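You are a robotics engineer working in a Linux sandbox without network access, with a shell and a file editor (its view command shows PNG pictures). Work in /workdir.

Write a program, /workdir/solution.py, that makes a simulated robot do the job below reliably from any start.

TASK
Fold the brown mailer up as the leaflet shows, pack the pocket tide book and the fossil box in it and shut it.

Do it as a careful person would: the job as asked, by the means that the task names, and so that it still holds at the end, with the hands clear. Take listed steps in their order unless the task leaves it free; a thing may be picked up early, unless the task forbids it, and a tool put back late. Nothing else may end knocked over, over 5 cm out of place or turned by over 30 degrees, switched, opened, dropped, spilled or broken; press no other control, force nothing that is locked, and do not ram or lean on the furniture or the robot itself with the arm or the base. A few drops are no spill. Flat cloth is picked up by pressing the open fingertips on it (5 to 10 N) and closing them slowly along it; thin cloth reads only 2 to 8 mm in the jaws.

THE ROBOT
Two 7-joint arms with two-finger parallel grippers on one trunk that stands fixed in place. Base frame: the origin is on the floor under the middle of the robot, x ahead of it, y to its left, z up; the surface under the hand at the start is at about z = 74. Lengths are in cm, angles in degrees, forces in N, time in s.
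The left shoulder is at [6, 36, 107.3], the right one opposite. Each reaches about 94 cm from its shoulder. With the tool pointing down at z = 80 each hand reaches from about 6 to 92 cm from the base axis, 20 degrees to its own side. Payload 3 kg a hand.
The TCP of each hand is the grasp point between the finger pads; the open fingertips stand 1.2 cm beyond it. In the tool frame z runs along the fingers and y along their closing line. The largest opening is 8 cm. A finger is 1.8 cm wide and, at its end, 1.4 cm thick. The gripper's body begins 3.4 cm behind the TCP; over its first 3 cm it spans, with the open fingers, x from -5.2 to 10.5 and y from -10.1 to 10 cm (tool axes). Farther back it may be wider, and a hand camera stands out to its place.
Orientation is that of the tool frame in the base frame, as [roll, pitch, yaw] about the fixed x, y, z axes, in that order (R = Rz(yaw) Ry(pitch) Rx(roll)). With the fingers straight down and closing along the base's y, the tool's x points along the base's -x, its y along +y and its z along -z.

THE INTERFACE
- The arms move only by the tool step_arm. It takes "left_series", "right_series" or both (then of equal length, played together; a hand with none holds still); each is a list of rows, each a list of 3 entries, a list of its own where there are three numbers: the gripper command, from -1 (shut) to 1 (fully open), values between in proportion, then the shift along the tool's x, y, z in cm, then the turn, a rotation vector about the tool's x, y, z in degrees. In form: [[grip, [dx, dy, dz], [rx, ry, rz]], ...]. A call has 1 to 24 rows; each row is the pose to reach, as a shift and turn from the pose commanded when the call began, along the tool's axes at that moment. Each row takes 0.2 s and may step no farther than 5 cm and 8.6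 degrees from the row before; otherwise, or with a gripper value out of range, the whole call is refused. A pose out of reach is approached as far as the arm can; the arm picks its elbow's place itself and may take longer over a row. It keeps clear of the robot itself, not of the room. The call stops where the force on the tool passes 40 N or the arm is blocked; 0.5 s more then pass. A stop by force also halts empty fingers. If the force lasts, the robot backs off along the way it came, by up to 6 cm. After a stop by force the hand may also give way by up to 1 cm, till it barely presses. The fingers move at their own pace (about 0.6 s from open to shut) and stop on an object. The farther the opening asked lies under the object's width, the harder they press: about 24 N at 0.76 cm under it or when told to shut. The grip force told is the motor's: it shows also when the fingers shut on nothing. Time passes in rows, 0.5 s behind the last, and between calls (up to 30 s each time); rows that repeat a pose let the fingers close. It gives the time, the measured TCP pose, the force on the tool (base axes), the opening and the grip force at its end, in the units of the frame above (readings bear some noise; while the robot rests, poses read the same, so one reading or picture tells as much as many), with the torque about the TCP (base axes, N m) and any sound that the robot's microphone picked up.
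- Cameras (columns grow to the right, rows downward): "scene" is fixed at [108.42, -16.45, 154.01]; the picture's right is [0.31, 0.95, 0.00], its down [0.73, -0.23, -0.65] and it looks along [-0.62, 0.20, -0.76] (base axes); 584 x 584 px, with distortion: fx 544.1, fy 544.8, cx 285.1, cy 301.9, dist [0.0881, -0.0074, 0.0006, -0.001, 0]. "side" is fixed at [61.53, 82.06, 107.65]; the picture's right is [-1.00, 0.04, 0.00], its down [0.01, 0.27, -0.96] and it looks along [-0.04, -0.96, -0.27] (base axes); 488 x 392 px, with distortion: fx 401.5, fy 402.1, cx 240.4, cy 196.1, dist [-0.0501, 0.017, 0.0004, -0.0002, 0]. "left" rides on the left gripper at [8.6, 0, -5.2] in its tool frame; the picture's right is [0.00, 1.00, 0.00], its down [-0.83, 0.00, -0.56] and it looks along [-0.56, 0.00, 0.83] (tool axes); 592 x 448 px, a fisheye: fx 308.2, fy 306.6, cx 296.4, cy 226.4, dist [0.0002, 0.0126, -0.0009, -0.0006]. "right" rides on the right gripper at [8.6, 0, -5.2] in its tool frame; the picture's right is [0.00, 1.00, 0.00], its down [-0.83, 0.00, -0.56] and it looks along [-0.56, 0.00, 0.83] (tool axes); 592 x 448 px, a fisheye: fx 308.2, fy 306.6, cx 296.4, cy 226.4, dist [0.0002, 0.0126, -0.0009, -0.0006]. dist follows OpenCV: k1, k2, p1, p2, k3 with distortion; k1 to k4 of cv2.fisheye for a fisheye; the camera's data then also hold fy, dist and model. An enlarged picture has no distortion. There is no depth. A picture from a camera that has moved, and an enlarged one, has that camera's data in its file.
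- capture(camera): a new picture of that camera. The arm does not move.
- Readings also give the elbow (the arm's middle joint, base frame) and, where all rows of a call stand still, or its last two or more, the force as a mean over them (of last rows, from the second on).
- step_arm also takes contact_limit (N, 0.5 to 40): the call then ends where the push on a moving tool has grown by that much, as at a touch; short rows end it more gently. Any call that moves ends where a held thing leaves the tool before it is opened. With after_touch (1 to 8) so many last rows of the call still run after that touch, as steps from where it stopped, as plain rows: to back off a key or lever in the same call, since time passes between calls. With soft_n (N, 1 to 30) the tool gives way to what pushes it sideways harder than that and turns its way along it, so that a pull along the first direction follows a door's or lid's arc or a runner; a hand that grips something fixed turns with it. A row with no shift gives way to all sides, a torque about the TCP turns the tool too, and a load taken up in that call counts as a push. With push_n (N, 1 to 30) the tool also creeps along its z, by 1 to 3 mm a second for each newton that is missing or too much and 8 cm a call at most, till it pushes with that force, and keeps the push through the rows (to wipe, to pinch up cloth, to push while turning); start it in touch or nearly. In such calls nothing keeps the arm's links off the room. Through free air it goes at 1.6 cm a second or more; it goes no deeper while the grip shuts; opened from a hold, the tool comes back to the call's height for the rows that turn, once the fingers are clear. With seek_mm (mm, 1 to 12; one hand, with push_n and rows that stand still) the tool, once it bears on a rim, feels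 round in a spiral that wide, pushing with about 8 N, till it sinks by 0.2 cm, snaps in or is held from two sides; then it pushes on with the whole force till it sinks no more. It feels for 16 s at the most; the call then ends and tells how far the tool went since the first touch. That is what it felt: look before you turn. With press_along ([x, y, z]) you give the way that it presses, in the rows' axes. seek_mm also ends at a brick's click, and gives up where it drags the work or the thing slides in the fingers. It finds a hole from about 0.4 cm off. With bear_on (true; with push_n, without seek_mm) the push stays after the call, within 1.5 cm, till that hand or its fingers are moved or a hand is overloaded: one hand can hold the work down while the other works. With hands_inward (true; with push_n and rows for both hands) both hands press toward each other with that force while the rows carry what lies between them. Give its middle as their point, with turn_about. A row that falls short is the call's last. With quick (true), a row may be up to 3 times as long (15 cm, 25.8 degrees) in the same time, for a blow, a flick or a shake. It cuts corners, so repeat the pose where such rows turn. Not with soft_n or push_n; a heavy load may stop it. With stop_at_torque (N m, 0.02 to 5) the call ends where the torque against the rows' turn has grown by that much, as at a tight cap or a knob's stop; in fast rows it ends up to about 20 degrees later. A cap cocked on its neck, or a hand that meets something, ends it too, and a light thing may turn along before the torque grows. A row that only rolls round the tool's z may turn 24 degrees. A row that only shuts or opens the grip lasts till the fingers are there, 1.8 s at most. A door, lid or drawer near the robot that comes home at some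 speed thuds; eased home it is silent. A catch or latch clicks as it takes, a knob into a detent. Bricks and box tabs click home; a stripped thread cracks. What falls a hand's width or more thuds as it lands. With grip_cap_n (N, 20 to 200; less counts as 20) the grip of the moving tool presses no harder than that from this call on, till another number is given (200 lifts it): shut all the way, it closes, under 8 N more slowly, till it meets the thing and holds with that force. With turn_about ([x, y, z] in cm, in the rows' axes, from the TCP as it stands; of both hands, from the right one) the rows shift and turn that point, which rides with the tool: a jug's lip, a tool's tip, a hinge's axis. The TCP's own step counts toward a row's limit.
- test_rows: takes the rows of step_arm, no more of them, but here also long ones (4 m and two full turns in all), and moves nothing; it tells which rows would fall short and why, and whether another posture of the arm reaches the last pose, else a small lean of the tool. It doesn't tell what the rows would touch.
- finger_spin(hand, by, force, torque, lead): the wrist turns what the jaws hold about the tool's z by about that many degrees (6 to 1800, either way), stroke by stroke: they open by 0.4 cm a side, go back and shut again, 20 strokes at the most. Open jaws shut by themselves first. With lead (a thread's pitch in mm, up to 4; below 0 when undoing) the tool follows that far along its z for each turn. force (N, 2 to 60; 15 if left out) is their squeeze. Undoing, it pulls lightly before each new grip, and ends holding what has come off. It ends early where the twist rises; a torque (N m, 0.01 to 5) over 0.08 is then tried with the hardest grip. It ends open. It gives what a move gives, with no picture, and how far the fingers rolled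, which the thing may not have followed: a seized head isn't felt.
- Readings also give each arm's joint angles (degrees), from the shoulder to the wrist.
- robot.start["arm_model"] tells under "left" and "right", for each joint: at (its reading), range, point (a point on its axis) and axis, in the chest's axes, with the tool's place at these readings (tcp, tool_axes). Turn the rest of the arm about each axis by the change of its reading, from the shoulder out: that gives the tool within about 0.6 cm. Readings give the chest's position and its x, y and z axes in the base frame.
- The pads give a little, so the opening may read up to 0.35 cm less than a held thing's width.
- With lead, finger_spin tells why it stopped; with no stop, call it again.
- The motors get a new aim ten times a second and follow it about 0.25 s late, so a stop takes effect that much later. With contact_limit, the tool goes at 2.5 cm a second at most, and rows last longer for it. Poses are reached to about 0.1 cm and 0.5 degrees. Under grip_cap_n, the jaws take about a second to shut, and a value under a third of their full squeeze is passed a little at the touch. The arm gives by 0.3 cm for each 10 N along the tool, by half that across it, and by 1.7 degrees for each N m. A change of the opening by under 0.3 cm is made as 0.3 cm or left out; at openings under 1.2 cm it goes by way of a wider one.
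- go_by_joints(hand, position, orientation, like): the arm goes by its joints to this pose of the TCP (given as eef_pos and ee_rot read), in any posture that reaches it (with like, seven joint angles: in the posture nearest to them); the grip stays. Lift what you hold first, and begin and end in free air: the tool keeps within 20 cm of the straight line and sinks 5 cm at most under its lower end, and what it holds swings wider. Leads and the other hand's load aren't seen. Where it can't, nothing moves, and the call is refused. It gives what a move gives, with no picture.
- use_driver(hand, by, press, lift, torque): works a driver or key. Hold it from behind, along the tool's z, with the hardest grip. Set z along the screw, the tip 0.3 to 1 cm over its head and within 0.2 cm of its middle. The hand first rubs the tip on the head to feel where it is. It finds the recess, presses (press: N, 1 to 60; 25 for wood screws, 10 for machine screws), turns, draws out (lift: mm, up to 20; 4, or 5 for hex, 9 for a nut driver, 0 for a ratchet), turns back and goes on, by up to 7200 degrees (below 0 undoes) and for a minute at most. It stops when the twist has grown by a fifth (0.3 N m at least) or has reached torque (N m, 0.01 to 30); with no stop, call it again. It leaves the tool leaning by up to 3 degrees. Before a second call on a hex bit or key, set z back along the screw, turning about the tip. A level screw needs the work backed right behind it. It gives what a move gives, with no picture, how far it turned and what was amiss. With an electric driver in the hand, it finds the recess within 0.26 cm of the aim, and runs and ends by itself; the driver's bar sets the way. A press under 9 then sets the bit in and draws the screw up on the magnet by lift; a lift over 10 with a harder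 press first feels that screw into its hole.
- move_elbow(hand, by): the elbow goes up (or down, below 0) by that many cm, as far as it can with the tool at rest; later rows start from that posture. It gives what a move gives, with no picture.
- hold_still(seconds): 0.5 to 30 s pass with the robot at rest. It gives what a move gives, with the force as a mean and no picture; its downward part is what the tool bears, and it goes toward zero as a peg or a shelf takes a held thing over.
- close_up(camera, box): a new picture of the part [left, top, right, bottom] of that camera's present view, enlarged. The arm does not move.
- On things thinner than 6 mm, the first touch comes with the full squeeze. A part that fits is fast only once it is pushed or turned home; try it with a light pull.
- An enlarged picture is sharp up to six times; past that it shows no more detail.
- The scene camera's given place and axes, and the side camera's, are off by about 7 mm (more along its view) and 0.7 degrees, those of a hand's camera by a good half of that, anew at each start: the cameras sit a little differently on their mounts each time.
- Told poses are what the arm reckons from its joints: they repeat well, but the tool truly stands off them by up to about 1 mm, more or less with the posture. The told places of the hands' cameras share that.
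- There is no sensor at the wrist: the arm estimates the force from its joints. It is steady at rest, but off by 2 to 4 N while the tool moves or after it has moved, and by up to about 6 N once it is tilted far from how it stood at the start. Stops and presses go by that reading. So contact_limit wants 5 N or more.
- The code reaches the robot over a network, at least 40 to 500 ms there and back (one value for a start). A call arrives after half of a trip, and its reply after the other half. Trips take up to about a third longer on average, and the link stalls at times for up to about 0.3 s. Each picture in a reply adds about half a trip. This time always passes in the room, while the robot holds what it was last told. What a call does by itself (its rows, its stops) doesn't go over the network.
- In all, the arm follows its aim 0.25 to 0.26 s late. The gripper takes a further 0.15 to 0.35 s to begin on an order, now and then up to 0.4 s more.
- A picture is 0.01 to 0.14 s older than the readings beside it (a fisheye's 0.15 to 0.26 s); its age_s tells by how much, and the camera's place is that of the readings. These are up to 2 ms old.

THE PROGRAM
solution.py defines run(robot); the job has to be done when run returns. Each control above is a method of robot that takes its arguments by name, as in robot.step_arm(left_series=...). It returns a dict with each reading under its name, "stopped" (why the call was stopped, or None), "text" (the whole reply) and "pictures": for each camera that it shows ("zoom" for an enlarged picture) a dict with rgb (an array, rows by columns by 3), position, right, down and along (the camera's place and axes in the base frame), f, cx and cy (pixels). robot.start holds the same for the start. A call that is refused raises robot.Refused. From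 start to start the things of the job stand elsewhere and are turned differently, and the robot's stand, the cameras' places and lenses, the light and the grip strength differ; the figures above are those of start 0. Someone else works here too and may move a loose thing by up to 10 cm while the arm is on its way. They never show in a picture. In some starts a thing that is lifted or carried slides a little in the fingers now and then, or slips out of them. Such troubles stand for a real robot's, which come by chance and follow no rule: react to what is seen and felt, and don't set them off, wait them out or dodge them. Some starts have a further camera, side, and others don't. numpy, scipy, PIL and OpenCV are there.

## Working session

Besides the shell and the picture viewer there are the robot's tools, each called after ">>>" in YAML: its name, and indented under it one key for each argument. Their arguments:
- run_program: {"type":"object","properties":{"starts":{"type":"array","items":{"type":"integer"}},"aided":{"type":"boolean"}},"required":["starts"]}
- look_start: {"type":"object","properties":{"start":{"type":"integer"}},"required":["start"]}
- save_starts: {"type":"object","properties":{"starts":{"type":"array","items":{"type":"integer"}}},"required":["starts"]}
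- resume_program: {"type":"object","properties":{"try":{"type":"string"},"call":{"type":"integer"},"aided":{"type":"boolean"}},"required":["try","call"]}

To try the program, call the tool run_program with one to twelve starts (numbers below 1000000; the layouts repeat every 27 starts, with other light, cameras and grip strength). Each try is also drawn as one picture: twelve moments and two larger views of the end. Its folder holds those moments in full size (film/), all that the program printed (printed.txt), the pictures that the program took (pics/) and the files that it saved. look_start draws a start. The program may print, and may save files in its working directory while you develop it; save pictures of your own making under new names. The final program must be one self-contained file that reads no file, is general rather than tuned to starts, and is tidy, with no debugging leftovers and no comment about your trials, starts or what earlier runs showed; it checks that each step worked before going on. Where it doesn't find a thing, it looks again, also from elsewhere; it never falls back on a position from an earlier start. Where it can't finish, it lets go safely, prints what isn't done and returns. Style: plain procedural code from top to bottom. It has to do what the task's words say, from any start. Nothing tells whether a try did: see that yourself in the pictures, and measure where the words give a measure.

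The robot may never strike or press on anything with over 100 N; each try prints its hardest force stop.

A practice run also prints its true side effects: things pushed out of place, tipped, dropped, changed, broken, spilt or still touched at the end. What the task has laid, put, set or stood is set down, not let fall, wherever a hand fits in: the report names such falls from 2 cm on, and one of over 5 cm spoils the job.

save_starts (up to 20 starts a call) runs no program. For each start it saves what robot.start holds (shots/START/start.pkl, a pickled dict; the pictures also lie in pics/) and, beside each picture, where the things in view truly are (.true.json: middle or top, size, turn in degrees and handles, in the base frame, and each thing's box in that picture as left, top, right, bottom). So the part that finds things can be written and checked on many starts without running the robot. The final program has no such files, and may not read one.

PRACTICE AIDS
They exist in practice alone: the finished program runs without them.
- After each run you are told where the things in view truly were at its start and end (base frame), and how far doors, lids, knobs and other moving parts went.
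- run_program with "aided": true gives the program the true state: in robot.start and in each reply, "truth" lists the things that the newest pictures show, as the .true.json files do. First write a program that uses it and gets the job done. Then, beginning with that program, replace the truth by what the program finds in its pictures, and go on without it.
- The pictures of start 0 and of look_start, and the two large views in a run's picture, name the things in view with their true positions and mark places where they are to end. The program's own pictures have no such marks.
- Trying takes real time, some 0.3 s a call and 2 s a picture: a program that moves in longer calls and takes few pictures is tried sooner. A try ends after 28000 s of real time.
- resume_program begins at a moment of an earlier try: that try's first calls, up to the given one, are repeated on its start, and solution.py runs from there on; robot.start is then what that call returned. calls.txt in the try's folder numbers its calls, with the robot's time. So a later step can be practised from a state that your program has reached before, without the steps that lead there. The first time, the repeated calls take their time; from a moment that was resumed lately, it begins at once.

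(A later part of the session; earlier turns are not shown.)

```bash
cd /workdir; cat src/30_motion.py src/40_survey.py
```

```text
# ------------------------------------------------------------------ moving

# The robot, its last reply and all that it has heard.
link = {'robot': None, 'reply': None, 'heard': []}
# The frame that poses are given in: the mailer's own, once that lies square to the robot.
work = {'x': 55.0, 'y': 0.0, 'yaw': -90.0}
# For each hand: the pose last commanded (base frame) and what the hand is busy with.
aim = {}
duty = dict.fromkeys(HANDS)


def to_room(pose, place=work):
    yaw = turn(Z, place['yaw'])
    return yaw @ pose[0] + (place['x'], place['y'], DESK), yaw @ pose[1], pose[2]


def to_work(pose):
    yaw = turn(Z, work['yaw'])
    return (pose[0] - (work['x'], work['y'], DESK)) @ yaw, yaw.T @ pose[1], pose[2]


def reading(hand):
    reply = link['reply']
    R = Rotation.from_euler('xyz', reply[hand + '_ee_rot'], degrees=True).as_matrix()
    return np.array(reply[hand + '_eef_pos'], float), R, min(8.0, reply[hand + '_finger_gap'])


def now(hand):
    return to_work(aim[hand])


def real(hand):
    return to_work(reading(hand))


def tool(hand, azimuth, outward=0, backward=0):
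    """Fingers down, the camera toward the azimuth (0 outward, -90 front), the wrist leaning."""
    x = np.array([SIGN[hand] * cos(azimuth), sin(azimuth), 0])
    return turn((-backward, SIGN[hand] * outward, 0), 1) @ np.stack([x, np.cross(x, Z), -Z], 1)


def at(point, R, gap, across=0.0):
    """The pose with the fingertips' end at point, or that spot across the closing line there."""
    return np.asarray(point, float) - R @ (0, across, 1.2), R, gap


def moved(pose, shift=(0, 0, 0), gap=None):
    return pose[0] + shift, pose[1], pose[2] if gap is None else gap


def finger(hand, azimuth, toward):
    """Which finger (-1 or 1) of a hand at this azimuth stands toward the given direction."""
    return int(np.sign(tool(hand, azimuth)[:2, 1] @ toward))


def finger_points(gap, sides=(-1, 1)):
    """Points up the four long edges of each finger, in the tool frame."""
    up = np.linspace(0, 4.6, 47)
    width, thickness = np.interp(up, (0, 3.3), (0.9, 1.05)), np.interp(up, (0, 3.3), (1.4, 2.6))
    return np.array([np.stack([a * width, side * (gap / 2 + b * thickness), 1.2 - up], 1)
                     for side in sides for a in (-1, 1) for b in (0, 1)])


def height(pose):
    """How far the lowest corner of the fingers is above the desk."""
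    return pose[0][2] + (finger_points(pose[2]) @ pose[1][2]).min()


def standing(point, R, gap):
    """The pose with the middle of the lowest fingertip corners at point."""
    corners = finger_points(gap)[:, 0] @ R.T
    lowest = corners[corners[:, 2] < corners[:, 2].min() + 0.02]
    return np.asarray(point, float) - lowest.mean(0), R, gap


def line(a, b, step=4.5):
    """Rows from pose a to pose b, at most step apart."""
    spin = Rotation.from_matrix(a[1].T @ b[1]).as_rotvec(degrees=True)
    count = int(np.ceil(max(np.linalg.norm(b[0] - a[0]) / step, np.linalg.norm(spin) / 8.2, 1)))
    return [(a[0] + (b[0] - a[0]) * t, a[1] @ turn(spin, t), b[2])
            for t in np.arange(1, count + 1) / count]


def route(hand, *stops):
    """Rows from where the hand is through the stops, each a pose or a (pose, step) pair."""
    rows = [now(hand)]
    for stop in stops:
        pose, step = stop if len(stop) == 2 else (stop, 4.5)
        rows += line(rows[-1], pose, step)
    return rows[1:]


def series(hand, rows):
    p0, R0, _ = aim[hand]
    return [[float(np.clip(gap / 4 - 1, -1, 1)), ((p - p0) @ R0).tolist(),
             Rotation.from_matrix(R0.T @ R).as_rotvec(degrees=True).tolist()] for p, R, gap in rows]


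def play(paths, carrying=False, **options):
    """Move the hands along their rows together. True where contact_limit ended the move."""
    paths = {hand: [to_room(row) for a, b in zip([now(hand), *rows], rows) for row in line(a, b, 4.8)]
             for hand, rows in paths.items()}
    count = max(len(rows) for rows in paths.values())
    paths = {hand: rows + rows[-1:] * (count - len(rows)) for hand, rows in paths.items()}
    size, done = int(np.ceil(count / np.ceil(count / 24))), 0
    while done < count:
        part = {hand: rows[done:done + size] for hand, rows in paths.items()}
        reply = link['reply'] = link['robot'].step_arm(
            **{hand + '_series': series(hand, rows) for hand, rows in part.items()}, **options)
        link['heard'].append(str(reply.get('heard') or ''))
        aim.update({hand: rows[-1] for hand, rows in part.items()})
        short = [hand for hand in HANDS if hand + ' hand out of reach' in reply['text']]
        for hand in HANDS if reply['stopped'] else short:
            aim[hand] = (*reading(hand)[:2], aim[hand][2])
        if not reply['stopped'] and not short:
            done += size
        elif 'left the tool' in reply['text'] and not carrying:
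            done += int(reply['text'].split('stopped in row ')[1].split()[0])
        elif 'contact_limit' in options and not short and 'left the tool' not in reply['text']:
            return True
        else:
            raise Setback(reply['stopped'] or 'a pose is out of reach')
    return False


def go(hand, *stops, **options):
    return play({hand: route(hand, *stops)}, **options)


def grip(hand, gap):
    """Open or shut the fingers where they are."""
    go(hand, *[moved(now(hand), gap=gap)] * 3)


def wait(seconds):
    link['reply'] = link['robot'].hold_still(seconds=seconds)


def lookout(hand):
    """Where a hand waits: clear of the work, with all of the mailer in its camera's view."""
    return at((SIGN[hand] * 19, -7, 26), tool(hand, 0, 15), 8)


def home(*hands):
    """Take free hands up and out to their lookouts."""
    paths = {}
    for hand in hands:
        pose = now(hand)
        aside = (SIGN[hand] * max(0, 17 - SIGN[hand] * pose[0][0]), 0, max(0, 18 - pose[0][2]))
        paths[hand] = route(hand, moved(pose, aside), lookout(hand))
    play(paths)
    for hand in hands:
        duty[hand] = 'looking'
        if np.linalg.norm(reading(hand)[0] - aim[hand][0]) > 0.3:
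            aim[hand] = (*reading(hand)[:2], 8)


def photograph(*hands):
    wait(0.5)
    return [prepare(hand, link['robot'].capture(camera=hand)['pictures'][hand]) for hand in hands]


# ------------------------------------------------------------------ taking stock

def look_around():
    """Pictures of the desk from three more places for each hand, and from the lookouts."""
    views = []
    for azimuth, u, v, z in ((-90, 20, -11, 31), (50, 22, 8, 28), (-30, 24, -2, 24)):
        play({hand: route(hand, at((SIGN[hand] * u, v, z), tool(hand, azimuth), 8)) for hand in HANDS})
        views += photograph(*HANDS)
    home(*HANDS)
    return views + photograph(*HANDS)


CELL = 0.5
GRID = np.stack(np.meshgrid(np.arange(15, 115, CELL), np.arange(-65, 65, CELL), [DESK],
                            indexing='ij'), -1)[:, :, 0]
# Maps over GRID: how far a place is from things on the desk, and from the green top's front edge.
desk = {}


def map_desk(views):
    """Note where the desk is free, counting the place of the flat mailer as free."""
    green = np.any([is_desk(tones_at(view, box, GRID)) for view in views], axis=0)
    green = ndimage.binary_opening(green, iterations=2)
    eye = np.array([box['x'], box['y'], 300])
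    covered = np.isfinite(hit_distances(room_frames(box), eye, unit(GRID.reshape(-1, 3) - eye)))
    covered = ndimage.binary_dilation(covered.any(0).reshape(green.shape), iterations=2)
    free = largest(ndimage.binary_closing(green | covered, iterations=2))
    ys, xs = GRID[0, :, 1], GRID[(green & free).argmax(0), 0, 0]
    use = (green & free).any(0) & (np.abs(ys) < 45)
    for slack in (3, 1.5, 1):
        edge = np.polyval(np.polyfit(ys[use], xs[use], 1), ys)
        use &= xs < edge + slack
    desk['inside'] = GRID[..., 0] - edge
    desk['clear'] = CELL * ndimage.distance_transform_edt(free | (desk['inside'] < 3))


def read_map(name, places, points):
    """A map's values under points (u, v) of the mailer, for each of the places (x, y, yaw)."""
    x, y, yaw = np.moveaxis(np.asarray(places, float)[..., None], -2, 0)
    u, v = np.transpose(points)
    spots = [x + u * cos(yaw) - v * sin(yaw) - GRID[0, 0, 0],
             y + u * sin(yaw) + v * cos(yaw) - GRID[0, 0, 1]]
    return ndimage.map_coordinates(desk[name], np.array(spots) / CELL, order=1, mode='nearest')


def crowding(places, room=2.5):
    """A cost for the flat mailer's edges coming nearer than room to other things."""
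    return (room - read_map('clear', places, EDGES[::3, :2]).min(-1)).clip(0) ** 2


def unfitness(places):
    """A cost for folding the mailer at these places: near things, the desk's edge or far out."""
    x, y, yaw = np.moveaxis(np.asarray(places, float), -1, 0)
    beside = read_map('clear', places, [(-22, -2), (-22, 2), (22, -2), (22, 2)]).min(-1)
    ahead = read_map('inside', places, [(-3, -11.35), (-13, -10), (13, -10)]).min(-1)
    return (crowding(places) + 0.3 * (4 - beside).clip(0) ** 2 + 0.8 * (2.5 - ahead).clip(0) ** 2
            + ((x - 50).clip(0) / 6) ** 2 + (y / 10) ** 2 + ((yaw + 90) / 10) ** 2)


def mailer_place():
    return np.array([box['x'], box['y'], box['yaw']])


def best_place():
    places = np.stack(np.meshgrid(np.arange(44, 68, 0.5), np.arange(-16, 17, 1.0),
                                  np.arange(-104, -75, 2.0)), -1).reshape(-1, 3)
    return places[unfitness(places).argmin()]


def lies_well():
    return unfitness(mailer_place()) < unfitness(best_place()) + 1.5


def follow_mailer():
    """Lay the work frame on the mailer, or only near it while that lies askew."""
    work.update(x=box['x'], y=box['y'], yaw=box['yaw'])
    if abs(box['yaw'] + 90) > 30:
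        middle = placed(FACES, room_frames(box))[0].mean(0)
        work.update(x=np.clip(middle[0] - 4, 48, 60), y=np.clip(middle[1], -12, 12), yaw=-90.0)


def look(*loose):
    """Look at the mailer from the lookouts. Returns how far it lies from where it was thought."""
    views = photograph(*[hand for hand in HANDS if duty[hand] == 'looking'])
    state = fit(views, box, loose)
    score, share = agreement(views, state)
    if share < 0.6:
        other = fit(views, search(views, box, 13.5, range(-48, 49, 6)), loose)
        if agreement(views, other)[0] > score + 5:
            state, share = other, agreement(views, other)[1]
    if share < 0.3:
        raise Setback('the mailer is not to be seen')
    shift = np.hypot(state['x'] - box['x'], state['y'] - box['y']) + abs(state['yaw'] - box['yaw']) / 6
    box.update(state, yaw=(state['yaw'] + 270) % 360 - 270)
    follow_mailer()
    return shift


def take_stock():
    """Find the blank, learn by it how the hand cameras sit, and map the desk and the goods."""
    play({hand: route(hand, moved(now(hand), Z * max(0, 28 - now(hand)[0][2]))) for hand in HANDS})
    doubt = {'x': 3, 'y': 3, 'yaw': 5, **dict.fromkeys(MOUNT['left'] + MOUNT['right'], 0.45)}
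    for shift in (0, 8, -16):
        work['y'] += shift
        views = look_around()
        found = search(views[::3], {**box, 'x': 60, 'y': 0}, 27, range(-270, 90, 8))
        found = refine(views, found, doubt, (1.6, 1.2, 0.8, 0.5, 0.3, 0.3))
        if agreement(views, found)[1] > 0.75:
            box.update(found)
            map_desk(views)
            note_goods(views)
            follow_mailer()
            return home(*HANDS)
    raise Setback('the blank is not to be seen')


def confirm():
    """Just before a touch: make sure that the mailer is still where it was."""
    if look() > 1:
        raise Setback('the mailer has been moved')


# ------------------------------------------------------------------ laying the blank square

PRESS_SPOTS = np.array(symmetric((4.5, 25.2), (10.5, 17.5), (11.5, 8), (19.3, 3), (19.3, -3),
                                 (11.5, -8), (5, -9.5)))


def plan_slide(goal):
    """Places for the blank on its way to the goal: to an open spot, round on it, and on."""
    start = mailer_place()
    spots = np.stack(np.meshgrid(np.arange(46, 72, 1.5), np.arange(-16, 17, 1.5)), -1).reshape(-1, 2)
    spots = spots[read_map('inside', np.c_[spots, 0 * spots[:, 0]], [(0, 0)])[:, 0] > 8]
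    swing = goal[2] - start[2]
    ways = []
    for total in (swing, swing - np.copysign(360, swing))[:1 + (abs(swing) > 120)]:
        yaws = start[2] + np.linspace(0, total, 31)
        middles = np.stack([-4.5 * sin(yaws), 4.5 * cos(yaws)], 1)
        for spot in spots:
            spin = np.c_[spot - middles, yaws]
            ways.append(np.r_[np.linspace(start, spin[0], 10, endpoint=False), spin[:-1],
                              np.linspace(spin[-1], (*goal[:2], yaws[-1]), 11)])
    ways = np.array(ways)
    lengths = np.linalg.norm(np.diff(ways, axis=1) * (1, 1, 0.35), axis=2)
    return ways[np.sum(lengths * (1 + 2 * crowding(ways[:, 1:], 2)), axis=1).argmin()]


def slide_blank():
    """One stroke: both hands press lightly on far ends of the blank and take it along."""
    way = plan_slide(best_place())
    way = way[np.abs(way[:, 2] - way[0, 2]) < 40]
    middle_yaw = (way[0, 2] + way[-1, 2]) / 2
    spots = PRESS_SPOTS[read_map('inside', way, PRESS_SPOTS).min(0) > -1]
    leftward = spots @ (sin(middle_yaw), cos(middle_yaw))
    spot = {'left': spots[leftward.argmax()], 'right': spots[leftward.argmin()]}

    def pose(hand, place, z):
        R = turn(Z, -90 - middle_yaw) @ tool(hand, -90, 0, -8)
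        return to_work(to_room(standing((*spot[hand], z), R, 0), dict(zip(('x', 'y', 'yaw'), place))))

    play({hand: route(hand, pose(hand, way[0], 9)) for hand in HANDS})
    duty.update(left='working', right='working')
    play({hand: route(hand, (pose(hand, way[0], 0.7), 1.3), (pose(hand, way[0], 0.1), 0.12))
          for hand in HANDS})
    lengths = np.r_[0, np.linalg.norm(np.diff(way, axis=0) * (1, 1, 0.37), axis=1).cumsum()]
    marks = np.linspace(0, lengths[-1], int(lengths[-1] / 0.6) + 3)
    way = np.transpose([np.interp(marks, lengths, column) for column in way.T])
    play({hand: [pose(hand, place, 0.1) for place in way] for hand in HANDS})
    play({hand: route(hand, (pose(hand, way[-1], 1), 0.5), pose(hand, way[-1], 9)) for hand in HANDS})
    box.update(zip(('x', 'y', 'yaw'), way[0] + 0.9 * (way[-1] - way[0])))
    follow_mailer()
    home(*HANDS)
    box.update(search(photograph(*HANDS), box, 6, range(-18, 19, 6)))
```

```bash
cd /workdir; cat src/50_fold.py src/60_pack.py src/70_run.py
```

```text
# ------------------------------------------------------------------ folding

def behind(panel, state, point, out, R, gap, overlap, side):
    """The pose with a finger on the back of a panel, reaching overlap past its edge at point."""
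    Q, t = panel_frames({**state, 'floor': 0})[panel]
    out = np.array([*out, 0.0])
    along = np.cross(Z, out)
    corners = finger_points(gap, side) @ (Q.T @ R).T
    shift = -overlap - (corners[:, 0] @ out).min()
    under = corners[corners @ out + shift <= 0]
    top = under[:, 2].max()
    touch = np.average(under @ along, weights=np.exp((under[:, 2] - top) / 0.3))
    return t + Q @ (np.array([*point, 0.0]) + out * shift - along * touch - Z * top), R, gap


def folder(hand, crease, panel, out, side, keys):
    """A function that gives the rows in which a finger leads a crease from one angle to another.

    The finger (side) lies behind the panel at the edge that faces out. Each key is: angle, u and
    v of the touch, overlap, finger gap, and the tool's azimuth, outward and backward lean.
    """
    keys, state = np.array(keys, float), dict(box)

    def rows(start, end):
        poses = []
        for angle in np.linspace(start, end, int(np.ceil(abs(end - start) / 5)) + 1):
            u, v, most, gap, *lean = (np.interp(angle, keys[:, 0], key) for key in keys.T[1:])
            for overlap in np.linspace(most, 0.05, 20):
                pose = behind(panel, {**state, crease: angle}, (u, v), out, tool(hand, *lean), gap,
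                              overlap, side)
                if height(pose) > 0.2:
                    break
            poses.append(pose)
        return poses
    return rows


def hold_down(hand, u, v, R, force):
    """Press the blank on the desk with both fingertips."""
    pose = standing((u, v, 2 * HALF), R, 8)
    duty[hand] = 'working'
    go(hand, moved(pose, 9 * Z))
    if duty[OTHER[hand]] == 'looking':
        confirm()
    go(hand, (moved(pose, 0.4 * Z), 1.3), (moved(pose, -Z * force / 28), 0.12))


def hold_flap(hand):
    """Hold the blank by the side flap, unless the hand does so already."""
    if duty[hand] != 'holding the flap':
        hold_down(hand, SIGN[hand] * 16.5, 0, tool(hand, 0, 20), 28)
        duty[hand] = 'holding the flap'
        look()


def release(hand):
    """Lift a hand off the blank and take it to its lookout."""
    if duty[hand] != 'looking':
        go(hand, (moved(now(hand), 6 * Z), 2))
        home(hand)


def pry(hand):
    """With the lid held down, lift the front edge by a fingertip, so that the back crease bends."""
    R, radius, bite = tool(hand, 0, 0, -2.5), 17.0, 0.35
    across = 4 * finger(hand, 0, (0, -1))

    def pose(v, z):
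        return at((-3, v, z), R, 8, across)

    def tip():
        return real(hand)[0] + real(hand)[1] @ (0, across, 1.2)

    duty[hand] = 'working'
    go(hand, pose(-12.05, 10), pose(-12.05, 3), (pose(-12.05, 0.45), 1.3), pose(-12.05, 0.45),
       (pose(-12.05, -0.11), 0.09))
    z = tip()[2] - 0.03
    go(hand, pose(-12.05, z), (pose(-11.05, z), 0.14))
    crease = tip()[1] + radius + bite - 0.1

    def arc(angle, push):
        return pose(crease - (radius - push) * cos(angle) + (z - HALF) * sin(angle),
                    HALF + (radius - push) * sin(angle) + (z - HALF) * cos(angle))

    go(hand, (arc(0, bite), 0.2), arc(0, bite),
       *[arc(angle, bite + min(0.15, angle / 90)) for angle in np.linspace(0, 48, 18)[1:]])
    play({hand: [arc(48, push) for push in (0.17, -0.17, -0.8, -1.4)]})
    home(hand)


def raise_front():
    """Get a finger under the front wall and stand the wall up."""
    hold_down('right', 4, 12, tool('right', 0, 24), 22)
    if box['back'] < 12:
        pry('left')
        box['back'] = 20
    box['floor'] = box['back']
    look(('floor', 'back'))
    tilt = box['floor']
    if tilt < 12:
        raise Setback('the front edge slipped off the finger')
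    fold = folder('left', 'front', 'front', (0, -1), [finger('left', 0, (0, -1))],
                  [(25, -4, -11.35, 1.0, 8, 0, 0, -28), (60, -4, -11.35, 1.4, 6, 0, 0, -20),
                   (100, -4, -11.35, 1.4, 4, 0, 0, -10)])
    # The angle of the wall at which the slanting finger just touches the raised front edge.
    ahead = 17 * cos(tilt + 28) - 11.4 * cos(28)
    first = np.clip(np.degrees(np.arccos(np.clip(ahead / 5.7, -1, 1))) - 28, 20, 35)
    pose = fold(first, first)[0]
    duty['left'] = 'working'
    go('left', moved(pose, (0, -2.5, 8)), (moved(pose, (0, -2.5, 0)), 1.5), (pose, 0.6))
    press = standing((4.5, 5.7, 2 * HALF), tool('right', 0, 24), 8)
    go('right', moved(now('right'), 3 * Z), moved(press, 3 * Z), (moved(press, 0.4 * Z), 1.3),
       (moved(press, -0.86 * Z), 0.12))
    box.update(floor=0, front=50)
    play({'left': fold(first, 98) + fold(98, 98) * 3 + fold(98, 40)})
    go('left', moved(now('left'), -V), (moved(now('left'), (0, -1, 6)), 2))
    go('right', (moved(now('right'), 6 * Z), 2))
    home(*HANDS)


def raise_back():
    """Stand the back wall up, with a finger under the side of the tuck flap."""
    hold_down('right', 9.5, -3, tool('right', -90), 22)
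    box['floor'] = 0
    look('back')
    fold = folder('left', 'back', 'tuck', (-1, 0), [finger('left', -45, (-1, 0))],
                  [(5, -7.1, 24, 1.6, 8, -70, 40, 0), (45, -7.1, 24, 2.0, 8, -50, 40, 0),
                   (100, -7.1, 24, 2.2, 8, -20, 40, 0)])
    first = box['back'] - 2
    pose = fold(first, first)[0]
    duty['left'] = 'working'
    go('left', moved(pose, (-5, -6, 12)), moved(pose, (-3, 0, 7)), (moved(pose, -3 * U), 1.5), (pose, 0.6))
    box['back'] = 47
    play({'left': fold(first, 95) + fold(95, 95) * 3 + fold(95, 42)})
    go('left', moved(now('left'), -4 * U), moved(now('left'), (-9, -4, 5)))
    go('right', (moved(now('right'), 6 * Z), 2))
    home(*HANDS)


def dwell(hand):
    """Bring the hand itself, not just its aim, to the end of a fold, and let the crease set."""
    goal = now(hand)[0]
    for _ in range(3):
        missing = goal - real(hand)[0]
        go(hand, (moved(now(hand), missing * min(1.2, 0.5 / (np.linalg.norm(missing) + 1e-6))), 0.15))
    wait(10)


def overbend_front():
    """Bend the front wall far over, so that it springs back to upright."""
    hold_flap('right')
    fold = folder('left', 'front', 'front', (0, -1), [finger('left', 0, (0, -1))],
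                  [(60, 4, -11.35, 1.0, 6, 0, 0, -15), (110, 4, -11.35, 2.6, 4, 0, 0, 0),
                   (130, 4, -11.35, 1.8, 4, 0, 0, 0), (160, 4, -11.35, 1.5, 4, 0, 0, 0)])
    first, top = box['front'], 149
    pose = fold(first, first)[0]
    duty['left'] = 'working'
    go('left', moved(pose, (-4, -3, 12)), moved(pose, (0, -2, 8)), (moved(pose, -2 * V), 1.5), (pose, 0.6))
    box.update({'front': 89, 'left front ear': -15, 'right front ear': -15})
    play({'left': fold(first, top)})
    dwell('left')
    play({'left': fold(top, 75)})
    go('left', moved(now('left'), -V), (moved(now('left'), (0, -1, 6)), 2))
    home('left')


def overbend_back():
    """Lay the lid far over the front, so that the back wall springs back to upright."""
    hold_flap('right')
    fold = folder('left', 'back', 'tuck', (0, 1), (-1, 1),
                  [(40, -2, 27.45, 2, 3, 90, 10, 0), (100, -2, 27.45, 2, 3, 90, 10, 10),
                   (106, 0, 27.45, 2, 3, 90, 5, 25), (114, 2, 27.45, 12, 3, 90, 0, 20),
                   (135, 2, 27.45, 17.5, 3, 90, 0, 15), (160, 2, 27.45, 18, 3, 90, 0, 0)])
    first, top = box['back'], 149
    pose = fold(first, first)[0]
    duty['left'] = 'working'
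    go('left', moved(pose, (-14, 2, 6)), moved(pose, (0, 2, 6)), (moved(pose, 2 * V), 1.5), (pose, 0.6))
    box.update({'back': 91, 'left back ear': -23, 'right back ear': -23})
    play({'left': fold(first, top)})
    dwell('left')
    play({'left': fold(top, 114)})
    pose = now('left')
    go('left', moved(pose, 4 * V), moved(pose, (0, 12, 4)), moved(pose, (-22, 12, 4)))
    home('left')


def fold_ear(hand, end):
    """Turn an ear of the front or back wall in, over the floor."""
    s, name = SIGN[hand], f'{hand} {end} ear'
    release(hand)
    hold_flap(OTHER[hand])
    if end == 'front':
        fold = folder(hand, name, name, (0, -1), [finger(hand, -160, (0, -1))],
                      [(-25, s * 12.4, -11, 3.2, 5, -170, 0, -10), (0, s * 12.4, -11, 3.2, 4.5, -160, 0, -10),
                       (80, s * 12.6, -11, 3.2, 2, -90, 0, -5), (180, s * 12.6, -11, 3.2, 2, -90, 0, 0)])
        off, above = -1.3 * V, 7 * Z
    else:
        fold = folder(hand, name, name, (0, 1), [finger(hand, 0, (0, 1))],
                      [(0, s * 13.7, 11, 2.9, 7.5, 12, 31, 0), (20, s * 13.0, 11, 2.9, 6, 5, 31, 0),
                       (60, s * 12.6, 11, 2.7, 3.5, -45, 16, -14), (105, s * 12.6, 11, 2.4, 3, -90, 0, -8)])
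        off, above = V, np.array([s * 6, 0, 3])
    first = box[name]
    pose = fold(first, first)[0]
    duty[hand] = 'working'
    go(hand, moved(pose, off + above + (s * 3, 0, 4)), moved(pose, off + above), (moved(pose, off), 1.5),
       (pose, 0.6))
    box[name] = 90
    play({hand: fold(first, 175) + fold(175, 175) * 5 + fold(175, 80)})
    go(hand, moved(now(hand), s * 0.7 * U), (moved(now(hand), (s * 0.7, 0, 7)), 2))
    home(hand)


def right_wall(end):
    """Press down on the top edge of an ear: its wall comes upright."""
    hand, t = 'left', -1 if end == 'front' else 1
    release(OTHER[hand])
    R = tool(hand, -90, 0, -27 if end == 'back' else 0)

    def edge(angle):
        point = on_panel(f'{hand} {end} ear', {**box, end: angle}, (-11.0, t * 11.15, HALF))
        return standing(point - t * 0.3 * V, R, 0)

    first, last = edge(box[end]), edge(91)
    duty[hand] = 'working'
    go(hand, moved(first, (-8, -4, 8)), moved(first, (0, -1, 4)))
    confirm()
    box[end] = 89
    go(hand, (moved(first, 0.8 * Z), 1.5), (first, 0.4), (last, 0.25), (moved(last, -0.55 * Z), 0.15))
    wait(1)
    go(hand, (moved(last, (0, -1.5, 5)), 1.5))
    home(hand)


def hold_wall(hand):
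    """Pinch the front wall, unless the hand does so already, and hold it upright."""
    if duty[hand] == 'holding the wall':
        return
    s, R = SIGN[hand], tool(hand, 0, 32)

    def pose(angle, gap):
        return at((s * 5.2, -5.65 - 4.3 * cos(angle) / sin(angle), 4.3), R, gap)

    first = pose(box['front'], 3)
    duty[hand] = 'working'
    go(hand, moved(first, (s * 4, 0, 7)))
    confirm()
    go(hand, (moved(first, (s * 1.5, 0, 2.5)), 2.5), (first, 1.2))
    grip(hand, 0)
    go(hand, (pose(87, 0), 0.3), (moved(pose(87, 0), -0.53 * Z), 0.15))
    duty[hand] = 'holding the wall'
    if not 0.1 < real(hand)[2] < 0.8:
        raise Setback('the fingers missed the front wall')
    look('front')


def let_go(hand):
    """Undo a pinch and draw the fingers off along their own line."""
    if duty[hand] == 'looking':
        return
    pose = (real(hand)[0], now(hand)[1], now(hand)[2])
    go(hand, (pose, 0.3))
    grip(hand, 3)
    go(hand, (moved(pose, -6 * pose[1][:, 2], 3), 2))
    home(hand)


def raise_side(hand):
    """Tip the box, so that a finger gets under a side flap, and stand that flap up."""
    other, s = OTHER[hand], SIGN[hand]
    let_go(hand)
    hold_wall(other)
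    pivot = 8.9 if box[other + ' outer'] > 80 else 21
    tipping, axis = np.degrees(5.3 / (21 + pivot)), -s * pivot * U
    held, slack = now(other), real(other)[0][2] - now(other)[0][2]

    def tipped(share):
        Q = turn(-s * V, tipping * share)
        return axis + Q @ (held[0] - axis) + Z * slack * min(1, share * 4), Q @ held[1], 0

    def pose(u, z, lean=30):
        return at((s * u, -0.4, z), tool(hand, -90, lean), 5, 2.5 * finger(hand, -90, (s, 0)))

    def edge(angle, overlap, slack=0.0):
        return pose(8.8 + 12.2 * cos(angle) - overlap * sin(30) + slack,
                    HALF + 12.2 * sin(angle) - overlap * cos(30))

    shares, under = np.linspace(0, 1, 9), pose(20.3, 2.9)
    duty[hand] = 'working'
    go(hand, moved(under, (s * 3, 0, 8)), (moved(under, s * 3 * U), 1.5))
    play({other: [tipped(share) for share in shares]})
    go(hand, (under, 0.6), (edge(24, 2.5, 0.35), 0.6))
    box[hand + ' outer'] = 47
    play({other: [tipped(1 - share) for share in shares],
          hand: [edge(24 + 6 * share, 2.5 - 0.4 * share, 0.35 * (1 - share)) for share in shares]})
    play({hand: [edge(angle, np.interp(angle, (30, 60), (2.1, 1.6))) for angle in np.linspace(30, 60, 8)]
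          + [pose(8.93 + 10.4 * cos(angle), HALF + 10.4 * sin(angle), min(30, 92 - angle))
             for angle in np.linspace(62, 94, 7)]})
    wait(1)
    go(hand, (moved(now(hand), (s * 2, 0, 3.5)), 1), (moved(now(hand), (s * 8, 0, 3.5)), 2))
    home(hand)


def clicks():
    return sum(sound.count('click') for sound in link['heard'])


def roll_side(hand):
    """Roll the inner wall over the ears and push it down till its tabs click into the floor."""
    s, R, before = SIGN[hand], tool(hand, -90), clicks()
    let_go(hand)
    hold_wall(OTHER[hand])

    def pushing(angle):
        return at((s * (8.8 + 9.9 * cos(angle)), -0.4, 9.9 * sin(angle)),
                  tool(hand, -90, np.interp(angle, (60, 100), (25, 0))), 4,
                  3.4 * finger(hand, -90, (-s, 0)))

    def rolling(u, z, gap):
        return at((s * (u + gap / 2), -0.4, z), R, gap)

    first = box[hand + ' outer']
    pose = pushing(first - 3)
    duty[hand] = 'working'
    go(hand, moved(pose, (s * 2.5, 0, 6)), (moved(pose, s * 2.5 * U), 1.5), (pose, 0.8))
    box.update({hand + ' outer': 90, hand + ' top': 82, hand + ' inner': 97})
    play({hand: [pushing(angle) for angle in np.linspace(first, 104, 12)]})
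    go(hand, *[(rolling(*key), 0.4) for key in ((7.0, 9.2, 4), (6.3, 8.3, 4), (5.9, 7.3, 4), (5.7, 6.4, 4),
                                                (5.7, 3.4, 4), (5.7, 1.8, 3.5))])
    for key in ((6.2, 1.8, 3.0), (6.7, 1.9, 2.4), (7.2, 2.0, 1.8), (7.7, 2.1, 1.2), (8.42, 2.3, 0)):
        go(hand, *[rolling(*key)] * 3)
    for z in (1.0, 0.7, 0.45, 0.2, 0.0):
        go(hand, (rolling(8.42, z, 0), 0.15))
        if clicks() >= before + 2 and z < 0.5:
            break
    let_go(hand)
    let_go(OTHER[hand])


# ------------------------------------------------------------------ packing

# Where each of the goods was last seen: x, y, yaw and the height of what it lies on.
goods = {}


def note_goods(views):
    """Note roughly where the views show the goods."""
    for name in GOODS:
        votes = sum(has_colour(name, tones_at(view, box, GRID + 2.4 * Z)).astype(float) for view in views)
        votes = ndimage.gaussian_filter(votes * (desk['inside'] > 0), 4)
        if votes.max() > 0.15:
            goods[name] = (*GRID.reshape(-1, 3)[votes.argmax(), :2], 0.0, BOARD_HEIGHT)


def goods_place(name):
    return to_work((np.array([*goods[name][:2], DESK]), np.eye(3), 8))[0]


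def is_packed(name):
    return name in goods and (np.abs(goods_place(name)[:2]) < (6, 3.2)).all()


def over_goods(name, z, gap):
    """The pose over a thing, with the fingers across its width."""
    hand = GOODS[name][0]
    yaw = goods[name][2] - work['yaw']
    azimuth = ((yaw if hand == 'right' else 180 - yaw) + 135) % 180 - 135
    return at(goods_place(name) + z * Z, tool(hand, azimuth), gap)


def take_aim(name):
    """Hover over a thing till the hand's camera shows it right under the fingers."""
    hand = GOODS[name][0]
    for _ in range(5):
        if name in goods:
            duty[hand] = 'working'
            go(hand, over_goods(name, 14, 8))
            old, view = goods[name], photograph(hand)[0]
            new = spot_goods(name, view, old, 16, old[3])
            if new:
                goods[name] = spot_goods(name, view, new, 7, new[3]) or new
                if np.hypot(*np.subtract(new, old)[:2]) < 1.2 and abs(sin(new[2] - old[2])) < sin(10):
                    return
                continue
            del goods[name]
            home(hand)
        note_goods(photograph(*HANDS))
        if name not in goods:
            note_goods(look_around())
    raise Setback(f'the {name} is not to be seen')


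def pack(name):
    """Lay one of the goods into its half of the box."""
    hand, _, width = GOODS[name]
    s, R = SIGN[hand], tool(hand, -90)
    take_aim(name)
    if is_packed(name):
        return home(hand)
    z = goods[name][3] + 0.65
    go(hand, (over_goods(name, 4, 8), 2.5), (over_goods(name, z, 8), 1))
    grip(hand, 0)

    def inside(z, gap=0.0, inward=0.0):
        return at((s * (2.8 - inward), 0, z), R, gap)

    def check_grip():
        if abs(real(hand)[2] - width) > 0.6:
            raise Setback(f'the {name} is not in the fingers')

    check_grip()
    duty[hand] = 'carrying'
    go(hand, (over_goods(name, 4.5, 0), 1.5), (at((s * 25, -2, 4.5), R, 0), 3), carrying=True)
    look()
    go(hand, (at((s * 16, -2, 8.3), R, 0), 3), (moved(inside(8.3), -1.5 * V), 3), inside(8.3),
       (inside(2.4), 1), carrying=True)
    check_grip()
    go(hand, (inside(1.3), 0.2), carrying=True, contact_limit=6)
    z, gap = real(hand)[0][2] - 1.1, width + 0.7
    go(hand, inside(z), *[inside(z, gap, 0.3)] * 3, (inside(z + 2, gap, 0.5), 0.7),
       (inside(9, gap, 0.5), 2), moved(inside(12, gap), -3 * V), moved(inside(12, 8), -3 * V))
    duty[hand] = 'working'
    goods[name] = spot_goods(name, photograph(hand)[0], (box['x'], box['y']), 14, 2 * HALF) or goods[name]
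    home(hand)


# ------------------------------------------------------------------ shutting

def hold_side(hand):
    """Pinch the front end of a side wall, unless the hand does so already."""
    if duty[hand] == 'holding the side':
        return
    s, R = SIGN[hand], tool(hand, -90, 0, -18)

    def pose(z, gap):
        return at((s * 8.45, -3.6 - (z - 4) * 0.33, z), R, gap)

    duty[hand] = 'working'
    go(hand, moved(pose(8, 3), (s * 3, -2, 3)))
    confirm()
    go(hand, pose(8, 3), (pose(4, 3), 1.3))
    grip(hand, 0)
    go(hand, (moved(pose(4, 0), -0.3 * Z), 0.15))
    duty[hand] = 'holding the side'
    if not 0.6 < real(hand)[2] < 1.5:
        raise Setback('the fingers missed the side wall')
    look()


def fold_wing(hand):
    """Bend a wing of the lid far over, so that it springs back square to the lid."""
    s, name = SIGN[hand], hand + ' wing'
    let_go(hand)
    hold_side(OTHER[hand])
    fold = folder(hand, name, name, (s, 0), [finger(hand, 0, (0, -1))],
                  [(angle, s * 12.58, 16.7, overlap, gap, 0, 75, 0) for angle, overlap, gap in (
                      (60, 1.3, 6), (90, 1.5, 5), (105, 1.3, 4.2), (120, 1.3, 3.7), (140, 1.3, 2.85),
                      (160, 1.3, 1.75), (175, 1.3, 0.8))])
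    first, top = box[name], 166
    pose = fold(first, first)[0]
    duty[hand] = 'working'
    go(hand, moved(pose, (s * 7, 1.5, 5)), moved(pose, (s * 6, 1.5, 2)), (moved(pose, 1.5 * V), 1.5), (pose, 0.6))
    box[name] = 91
    play({hand: fold(first, top) + fold(top, top) * 6 + fold(top, 85)})
    go(hand, (moved(now(hand), s * 3 * U), 1.5), moved(now(hand), (s * 9, 0, 3)))
    home(hand)


def crease_tuck():
    """Pinch the tuck flap and start its crease."""
    hand = 'right'
    hold_side(OTHER[hand])

    def pose(angle, up, gap):
        Q, t = panel_frames({**box, 'tuck': angle})['tuck']
        return at(t + Q @ (2, 22.35 + up, HALF), Q @ turn(U, -90) @ tool(hand, 0), gap)

    first = box['tuck']
    duty[hand] = 'working'
    go(hand, moved(pose(first, 8, 4), 12 * U), pose(first, 8, 4), (pose(first, 2.2, 4), 1.5))
    grip(hand, 0)
    play({hand: [pose(angle, 2.2, 0) for angle in (*np.linspace(first, 40, 12), 40, 40, 33, 26, 19)]})
    grip(hand, 4)
    go(hand, (pose(19, 7, 4), 2))
    box['tuck'] = 17
    home(hand)
    let_go(OTHER[hand])


def shut_lid():
    """Fold the tuck flap under, lead it and the wings into the box, and press the lid home."""
    hand, bend, arm = 'right', 112, 3.9
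    let_go(OTHER[hand])
    front = finger(hand, 0, (0, -1))

    def point(panel, lid, tuck, v, z=0.0, back=90):
        return on_panel(panel, {**box, 'back': back, 'lid': lid, 'tuck': tuck}, (0, v, z))

    def on_edge(lid, tuck, back):
        across = front * (3.5 + np.interp(tuck, (20, 75), (0.7, 1.1)))
        return at(point('tuck', lid, tuck, 27.45, HALF, back) + HALF * Z, tool(hand, 0), 7, across)

    def astride(lid, tuck, loose=0.0):
        tip = point('tuck', lid, tuck, 22.35 + arm)
        span = point('lid', lid, tuck, 22.35 - arm) - tip
        gap = np.linalg.norm(span) + loose
        return at(tip, tool(hand, 0, 0, np.degrees(np.arctan2(-span[2], span[1]))), gap, front * gap / 2)

    def on_lid(lid, lean, gap):
        return at(point('lid', lid, 0, 22.35 - arm), tool(hand, 0, 0, lean), gap, -front * gap / 2)

    first = np.array([box['lid'], box['tuck'], box['back']])
    pose = on_edge(*first)
    duty[hand] = 'working'
    go(hand, moved(pose, (10, 0, 5)), moved(pose, 4 * Z))
    confirm()
    box.update(lid=90, tuck=90)
    go(hand, (moved(pose, 0.6 * Z), 1.2), (pose, 0.3))
    play({hand: [on_edge(*angles) for angles in np.linspace(first, (8, 84, 90), 18)]})
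    play({hand: [astride(*key) for key in np.linspace((10, 90, 1.5), (12, bend, 0), 8)]})
    play({hand: [astride(lid, bend) for lid in np.linspace(12, 69, 22)]})
    lean, gap = 21 - bend / 2, now(hand)[2]
    play({hand: [on_lid(*key) for key in np.linspace((69, lean, gap), (72, lean, gap + 2), 6)]})
    play({hand: [on_lid(*key) for key in np.linspace((72, lean, gap + 2), (90, 0, 8), 12)]})
    pose = now(hand)
    go(hand, (moved(pose, -0.8 * Z), 0.15))
    wait(10)
    go(hand, (moved(pose, 5 * Z), 0.6))
    home(hand)


# ------------------------------------------------------------------ the job

def back_off():
    """Take both hands off the work, from wherever they were stopped."""
    for hand in sorted(HANDS, key=lambda hand: duty[hand] != 'working'):
        if duty[hand] == 'looking':
            continue
        pose = (real(hand)[0], now(hand)[1], max(now(hand)[2], min(8, real(hand)[2] + 1.5)))
        go(hand, (pose, 0.5), pose, pose, (moved(pose, -7 * pose[1][:, 2]), 1.5))
        home(hand)


def achieve(what, done, loose, act, *args, tries=3):
    """Act, look, and try again if need be, till done() holds."""
    for _ in range(tries):
        if done():
            return
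        try:
            act(*args)
        except Setback as setback:
            print(f'{what}: {setback}')
            back_off()
        look(*loose)
    if not done():
        raise Setback(f'could not {what}')


def fold_up():
    achieve('lay the blank square', lies_well, [], slide_blank, tries=10)
    achieve('raise the front wall', lambda: box['front'] > 30, ['front', 'back', 'floor'], raise_front, tries=5)
    achieve('raise the back wall', lambda: box['back'] > 35, ['back', 'front', 'floor'], raise_back)
    achieve('set the front wall upright', lambda: box['front'] > 78,
            ['front', 'left front ear'], overbend_front)
    achieve('set the back wall upright', lambda: box['back'] > 78,
            ['back', 'left back ear'], overbend_back)
    for hand in HANDS:
        for end in ('back', 'front'):
            name = f'{hand} {end} ear'
            release(hand)
            look(name)
            achieve(f'fold the {name} in', lambda: box[name] > 75, [end, name], fold_ear, hand, end)
    release('left')
    look('back', 'front')
    for end in ('back', 'front'):
        achieve(f'right the {end} wall', lambda: box[end] > 84, [end], right_wall, end)
    for hand in HANDS:
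        before = clicks()
        achieve(f'raise the {hand} side', lambda: box[hand + ' outer'] > 30, [hand + ' outer'], raise_side, hand)
        achieve(f'lock the {hand} side', lambda: clicks() > before and box[hand + ' outer'] > 85,
                [hand + ' outer', 'back'], roll_side, hand)


def pack_and_shut():
    for name in GOODS:
        achieve(f'pack the {name}', lambda: is_packed(name), [], pack, name, tries=5)
    for hand in HANDS:
        name = hand + ' wing'
        achieve(f'fold the {name}', lambda: box[name] > 84, [name], fold_wing, hand)
    achieve('crease the tuck flap', lambda: box['tuck'] > 10, ['tuck'], crease_tuck)
    achieve('shut the lid', lambda: box['lid'] > 85, ['lid'], shut_lid)


def run(robot):
    link.update(robot=robot, reply=robot.start)
    aim.update({hand: reading(hand) for hand in HANDS})
    try:
        take_stock()
        fold_up()
        pack_and_shut()
        print('The mailer is folded, packed and shut.')
    except Setback as setback:
        print(f'The job is not done: {setback}.')
        back_off()
```

```bash
cd /workdir; cat dev/hook.py dev/main.py mk.sh pr.sh; ls runs | tail -5; ls rep dev
```

```text
# ================================================================== development hooks
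import pickle, time
np.set_printoptions(precision=2, suppress=True, linewidth=200)
DEV = {'truth': {}, 'n': 0}
def print(*a):
    with open('log.txt', 'a') as f: f.write(' '.join(str(x) for x in a) + '\n')
def short(n):
    n = n.replace('brown mailer ', '').replace(' wall', '').replace('lid wing', 'wing').replace(' flap', '')
    return 'floor' if n == 'brown mailer' else n
class Spy:
    def __init__(s, robot): s.r = robot; s.start = robot.start; s.Refused = robot.Refused; s.calls = 0
    def __getattr__(s, k):
        def call(**kw):
            r = getattr(s.r, k)(**kw); s.calls += 1
            if k == 'capture':
                for t in r.get('truth') or []: DEV['truth'][t['name']] = dict(t, clock=link['reply']['clock'])
            if k == 'step_arm':
                extra = [l for l in r['text'].split('\n') if not l.startswith(('left_', 'right_', 'clock', 'chest', 'left joints', 'right joints', 'stops so far'))]
                if extra: print(f'  !! c{s.calls}', ' '.join(extra)[:260])
            return r
        return call
def rep(tag, hands='lr'):
    r = link['reply']; M = turn(Z, work['yaw'])
    print(f'{tag} t={r["clock"]:.0f} c{link["robot"].calls}', *[f'| {h[0]} lag{(real(h)[0]-now(h)[0]).round(2)} F{(np.array(r[h+"_wrist_force"])@M).round(0)} g{r[h+"_finger_gap"]}' for h in HANDS if h[0] in hands])
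def true_state(since=None):
    st = {}
    for n, t in DEV['truth'].items():
        if since is not None and t['clock'] < since: continue
        if 'now' in t: st[short(n)] = t['now']
        if n == 'brown mailer':
            c = np.array(t['centre']) - turn(Z, t['yaw']) @ V * 5.65 * (1 - cos(t['tilt']))
            st.update(x=c[0], y=c[1], yaw=t['yaw'], floor=t['tilt'])
    return st
def keep(tag, views, **more):
    with open(f'v{DEV["n"]:03d}_{tag}.pkl', 'wb') as f:
        pickle.dump(dict(pics=[(v['hand'], {**v['picture'], 'rgb': cv2.imencode('.png', np.asarray(v['picture']['rgb']))[1]}) for v in views], box=dict(box), work=dict(work), truth=dict(DEV['truth']), **more), f)
    DEV['n'] += 1
def begin(robot):
    link['robot'] = Spy(robot); link['reply'] = robot.start
    if 'left_eef_pos' not in robot.start: wait(0.5)
    aim.update({h: reading(h) for h in HANDS})
def snapshot():
    r = link['reply']
    with open('state.pkl', 'ab') as f:
        pickle.dump(dict(clock=r['clock'], pos={h: r[h + '_eef_pos'] for h in HANDS}, calls=link['robot'].calls, G={k: globals()[k] for k in ('box', 'work', 'aim', 'duty', 'desk', 'goods') if k in globals()}), f)
def mark(tag):
    snapshot(); print(f'MARK {tag} call {link["robot"].calls} t={link["reply"]["clock"]:.0f}')
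def resume(robot, run, call):
    import glob
    begin(robot)
    with open(glob.glob(f'/workdir/runs/{run}*/state.pkl')[0], 'rb') as g:
        while 1:
            x = pickle.load(g)
            if x['calls'] == call: break
    for k, v in x['G'].items(): globals()[k].update(v)
    link['robot'].calls += call
    print('resumed', x['clock'], link['reply']['clock'], [np.round(np.array(x['pos'][h]) - link['reply'][h + '_eef_pos'], 2) for h in HANDS])
def truth_now(cam='scene'):
    link['robot'].capture(camera=cam); return true_state()
FIX = True
def abbr(k): return {'floor':'fl','front':'f','back':'b'}.get(k) or ''.join({'left':'L','right':'R','front':'f','back':'b','outer':'o','inner':'i','ear':'E','wing':'W','top':'t'}.get(w, w) for w in k.split())
_photograph, _look, _achieve, _take_stock, _take_aim, _run = photograph, look, achieve, take_stock, take_aim, run
def photograph(*hands):
    DEV['views'] = _photograph(*hands); DEV['t'] = link['reply']['clock']; DEV.setdefault('all', []).extend(DEV['views']); return DEV['views']
def compare(tag, loose=()):
    T = true_state(DEV['t']); E = {k: (box[k] - T[k] + 180) % 360 - 180 for k in T if k in box}
    names = [n for g in loose for n in (g if isinstance(g, tuple) else (g,))]
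    s = f"  [{DEV['n']-1} t{DEV['t']:.0f} {tag}] " + (f"({T['x']:.1f},{T['y']:.1f},{T['yaw']:.0f}) e({E['x']:.2f},{E['y']:.2f},{E['yaw']:.1f}) " if 'x' in T else '')
    s += ' '.join(f"{abbr(k)}={T[k]:.0f}({E[k]:+.0f})" for k in PANELS if k in E and (k in names or abs(E[k]) > 3.5))
    bad = [k for k in E if abs(E[k]) > (0.7 if k in 'xy' else 7)]
    print(s + f" q{agreement(DEV['views'], box)[1]:.2f}" + (' BAD' if bad else ''))
    if FIX and bad: box.update({k: T[k] for k in bad}); follow_mailer()
def look(*loose):
    before = dict(box)
    try: return _look(*loose)
    finally: keep('look', DEV['views'], before=before, loose=loose, since=DEV['t']); compare(''.join(v['hand'][0] for v in DEV['views']), loose)
def take_stock():
    _take_stock(); keep('cal', DEV['all']); compare('cal'); print('  mount', np.round([box[k] for h in HANDS for k in MOUNT[h]], 2), 'goal', best_place(), {k: np.round(v[:2]) for k, v in goods.items()})
def take_aim(name):
    n = len(DEV.setdefault('all', [])); _take_aim(name); keep('goods', DEV['all'][n:], name=name); t = DEV['truth'].get('pocket tide book' if name == 'tide book' else name)
    if t: print('  aim', name, np.round(goods[name], 1), 'err', np.round(np.subtract(goods[name][:2], t['centre'][:2]), 2), round((goods[name][2] - t['yaw'] + 90) % 180 - 90, 1))
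def achieve(what, done, loose, act, *args, tries=3):
    def logged(*a):
        snapshot(); print(f'> {what} c{link["robot"].calls} t={link["reply"]["clock"]:.0f}'); act(*a)
    if what == DEV.get('stop'): snapshot(); print(f'STOP before {what} c{link["robot"].calls}'); raise SystemExit
    if DEV.get('from') not in (None, what): return
    DEV['from'] = None
    _achieve(what, done, loose, logged, *args, tries=tries)
def whole(robot, stop=None):
    begin(robot); DEV['stop'] = stop
    try: take_stock(); fold_up(); pack_and_shut(); print('DONE', link['reply']['clock'])
    except Setback as e: print('NOT DONE', e); back_off()
    except SystemExit: pass
def run(robot): whole(robot)
#!/bin/bash
# ./mk.sh [dev files...] : src/*.py followed by the named dev files
cd /workdir; cat src/*.py "${@/#/dev/}" > solution.py; python3 -m py_compile solution.py
#!/bin/bash
# ./pr.sh [n last runs] [width]
cd /workdir; for d in $(ls -d runs/* | sort -t/ -k2 -n | tail -${1:-1}); do echo "== $d"; cat $d/log.txt $d/printed.txt 2>/dev/null | cut -c1-${2:-230}; done
057_start0
058_start1
058_start3
059_start1
060_start1
dev:
cam.py
e1.py
e10.py
e11.py
e12.py
e13.py
e14.py
e15.py
e16.py
e2.py
e3.py
e4.py
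e5.py
e6.py
e7.py
e8.py
e9.py
hook.py
lib0.py
lib1.py
lib2.py
main.py
sB.py
sE.py
sG.py
t.py
t1.py
v0.py
v1.py
v2.py
v3.py

rep:
arms.py
full.py
go.py
sim.py
t0.py
```

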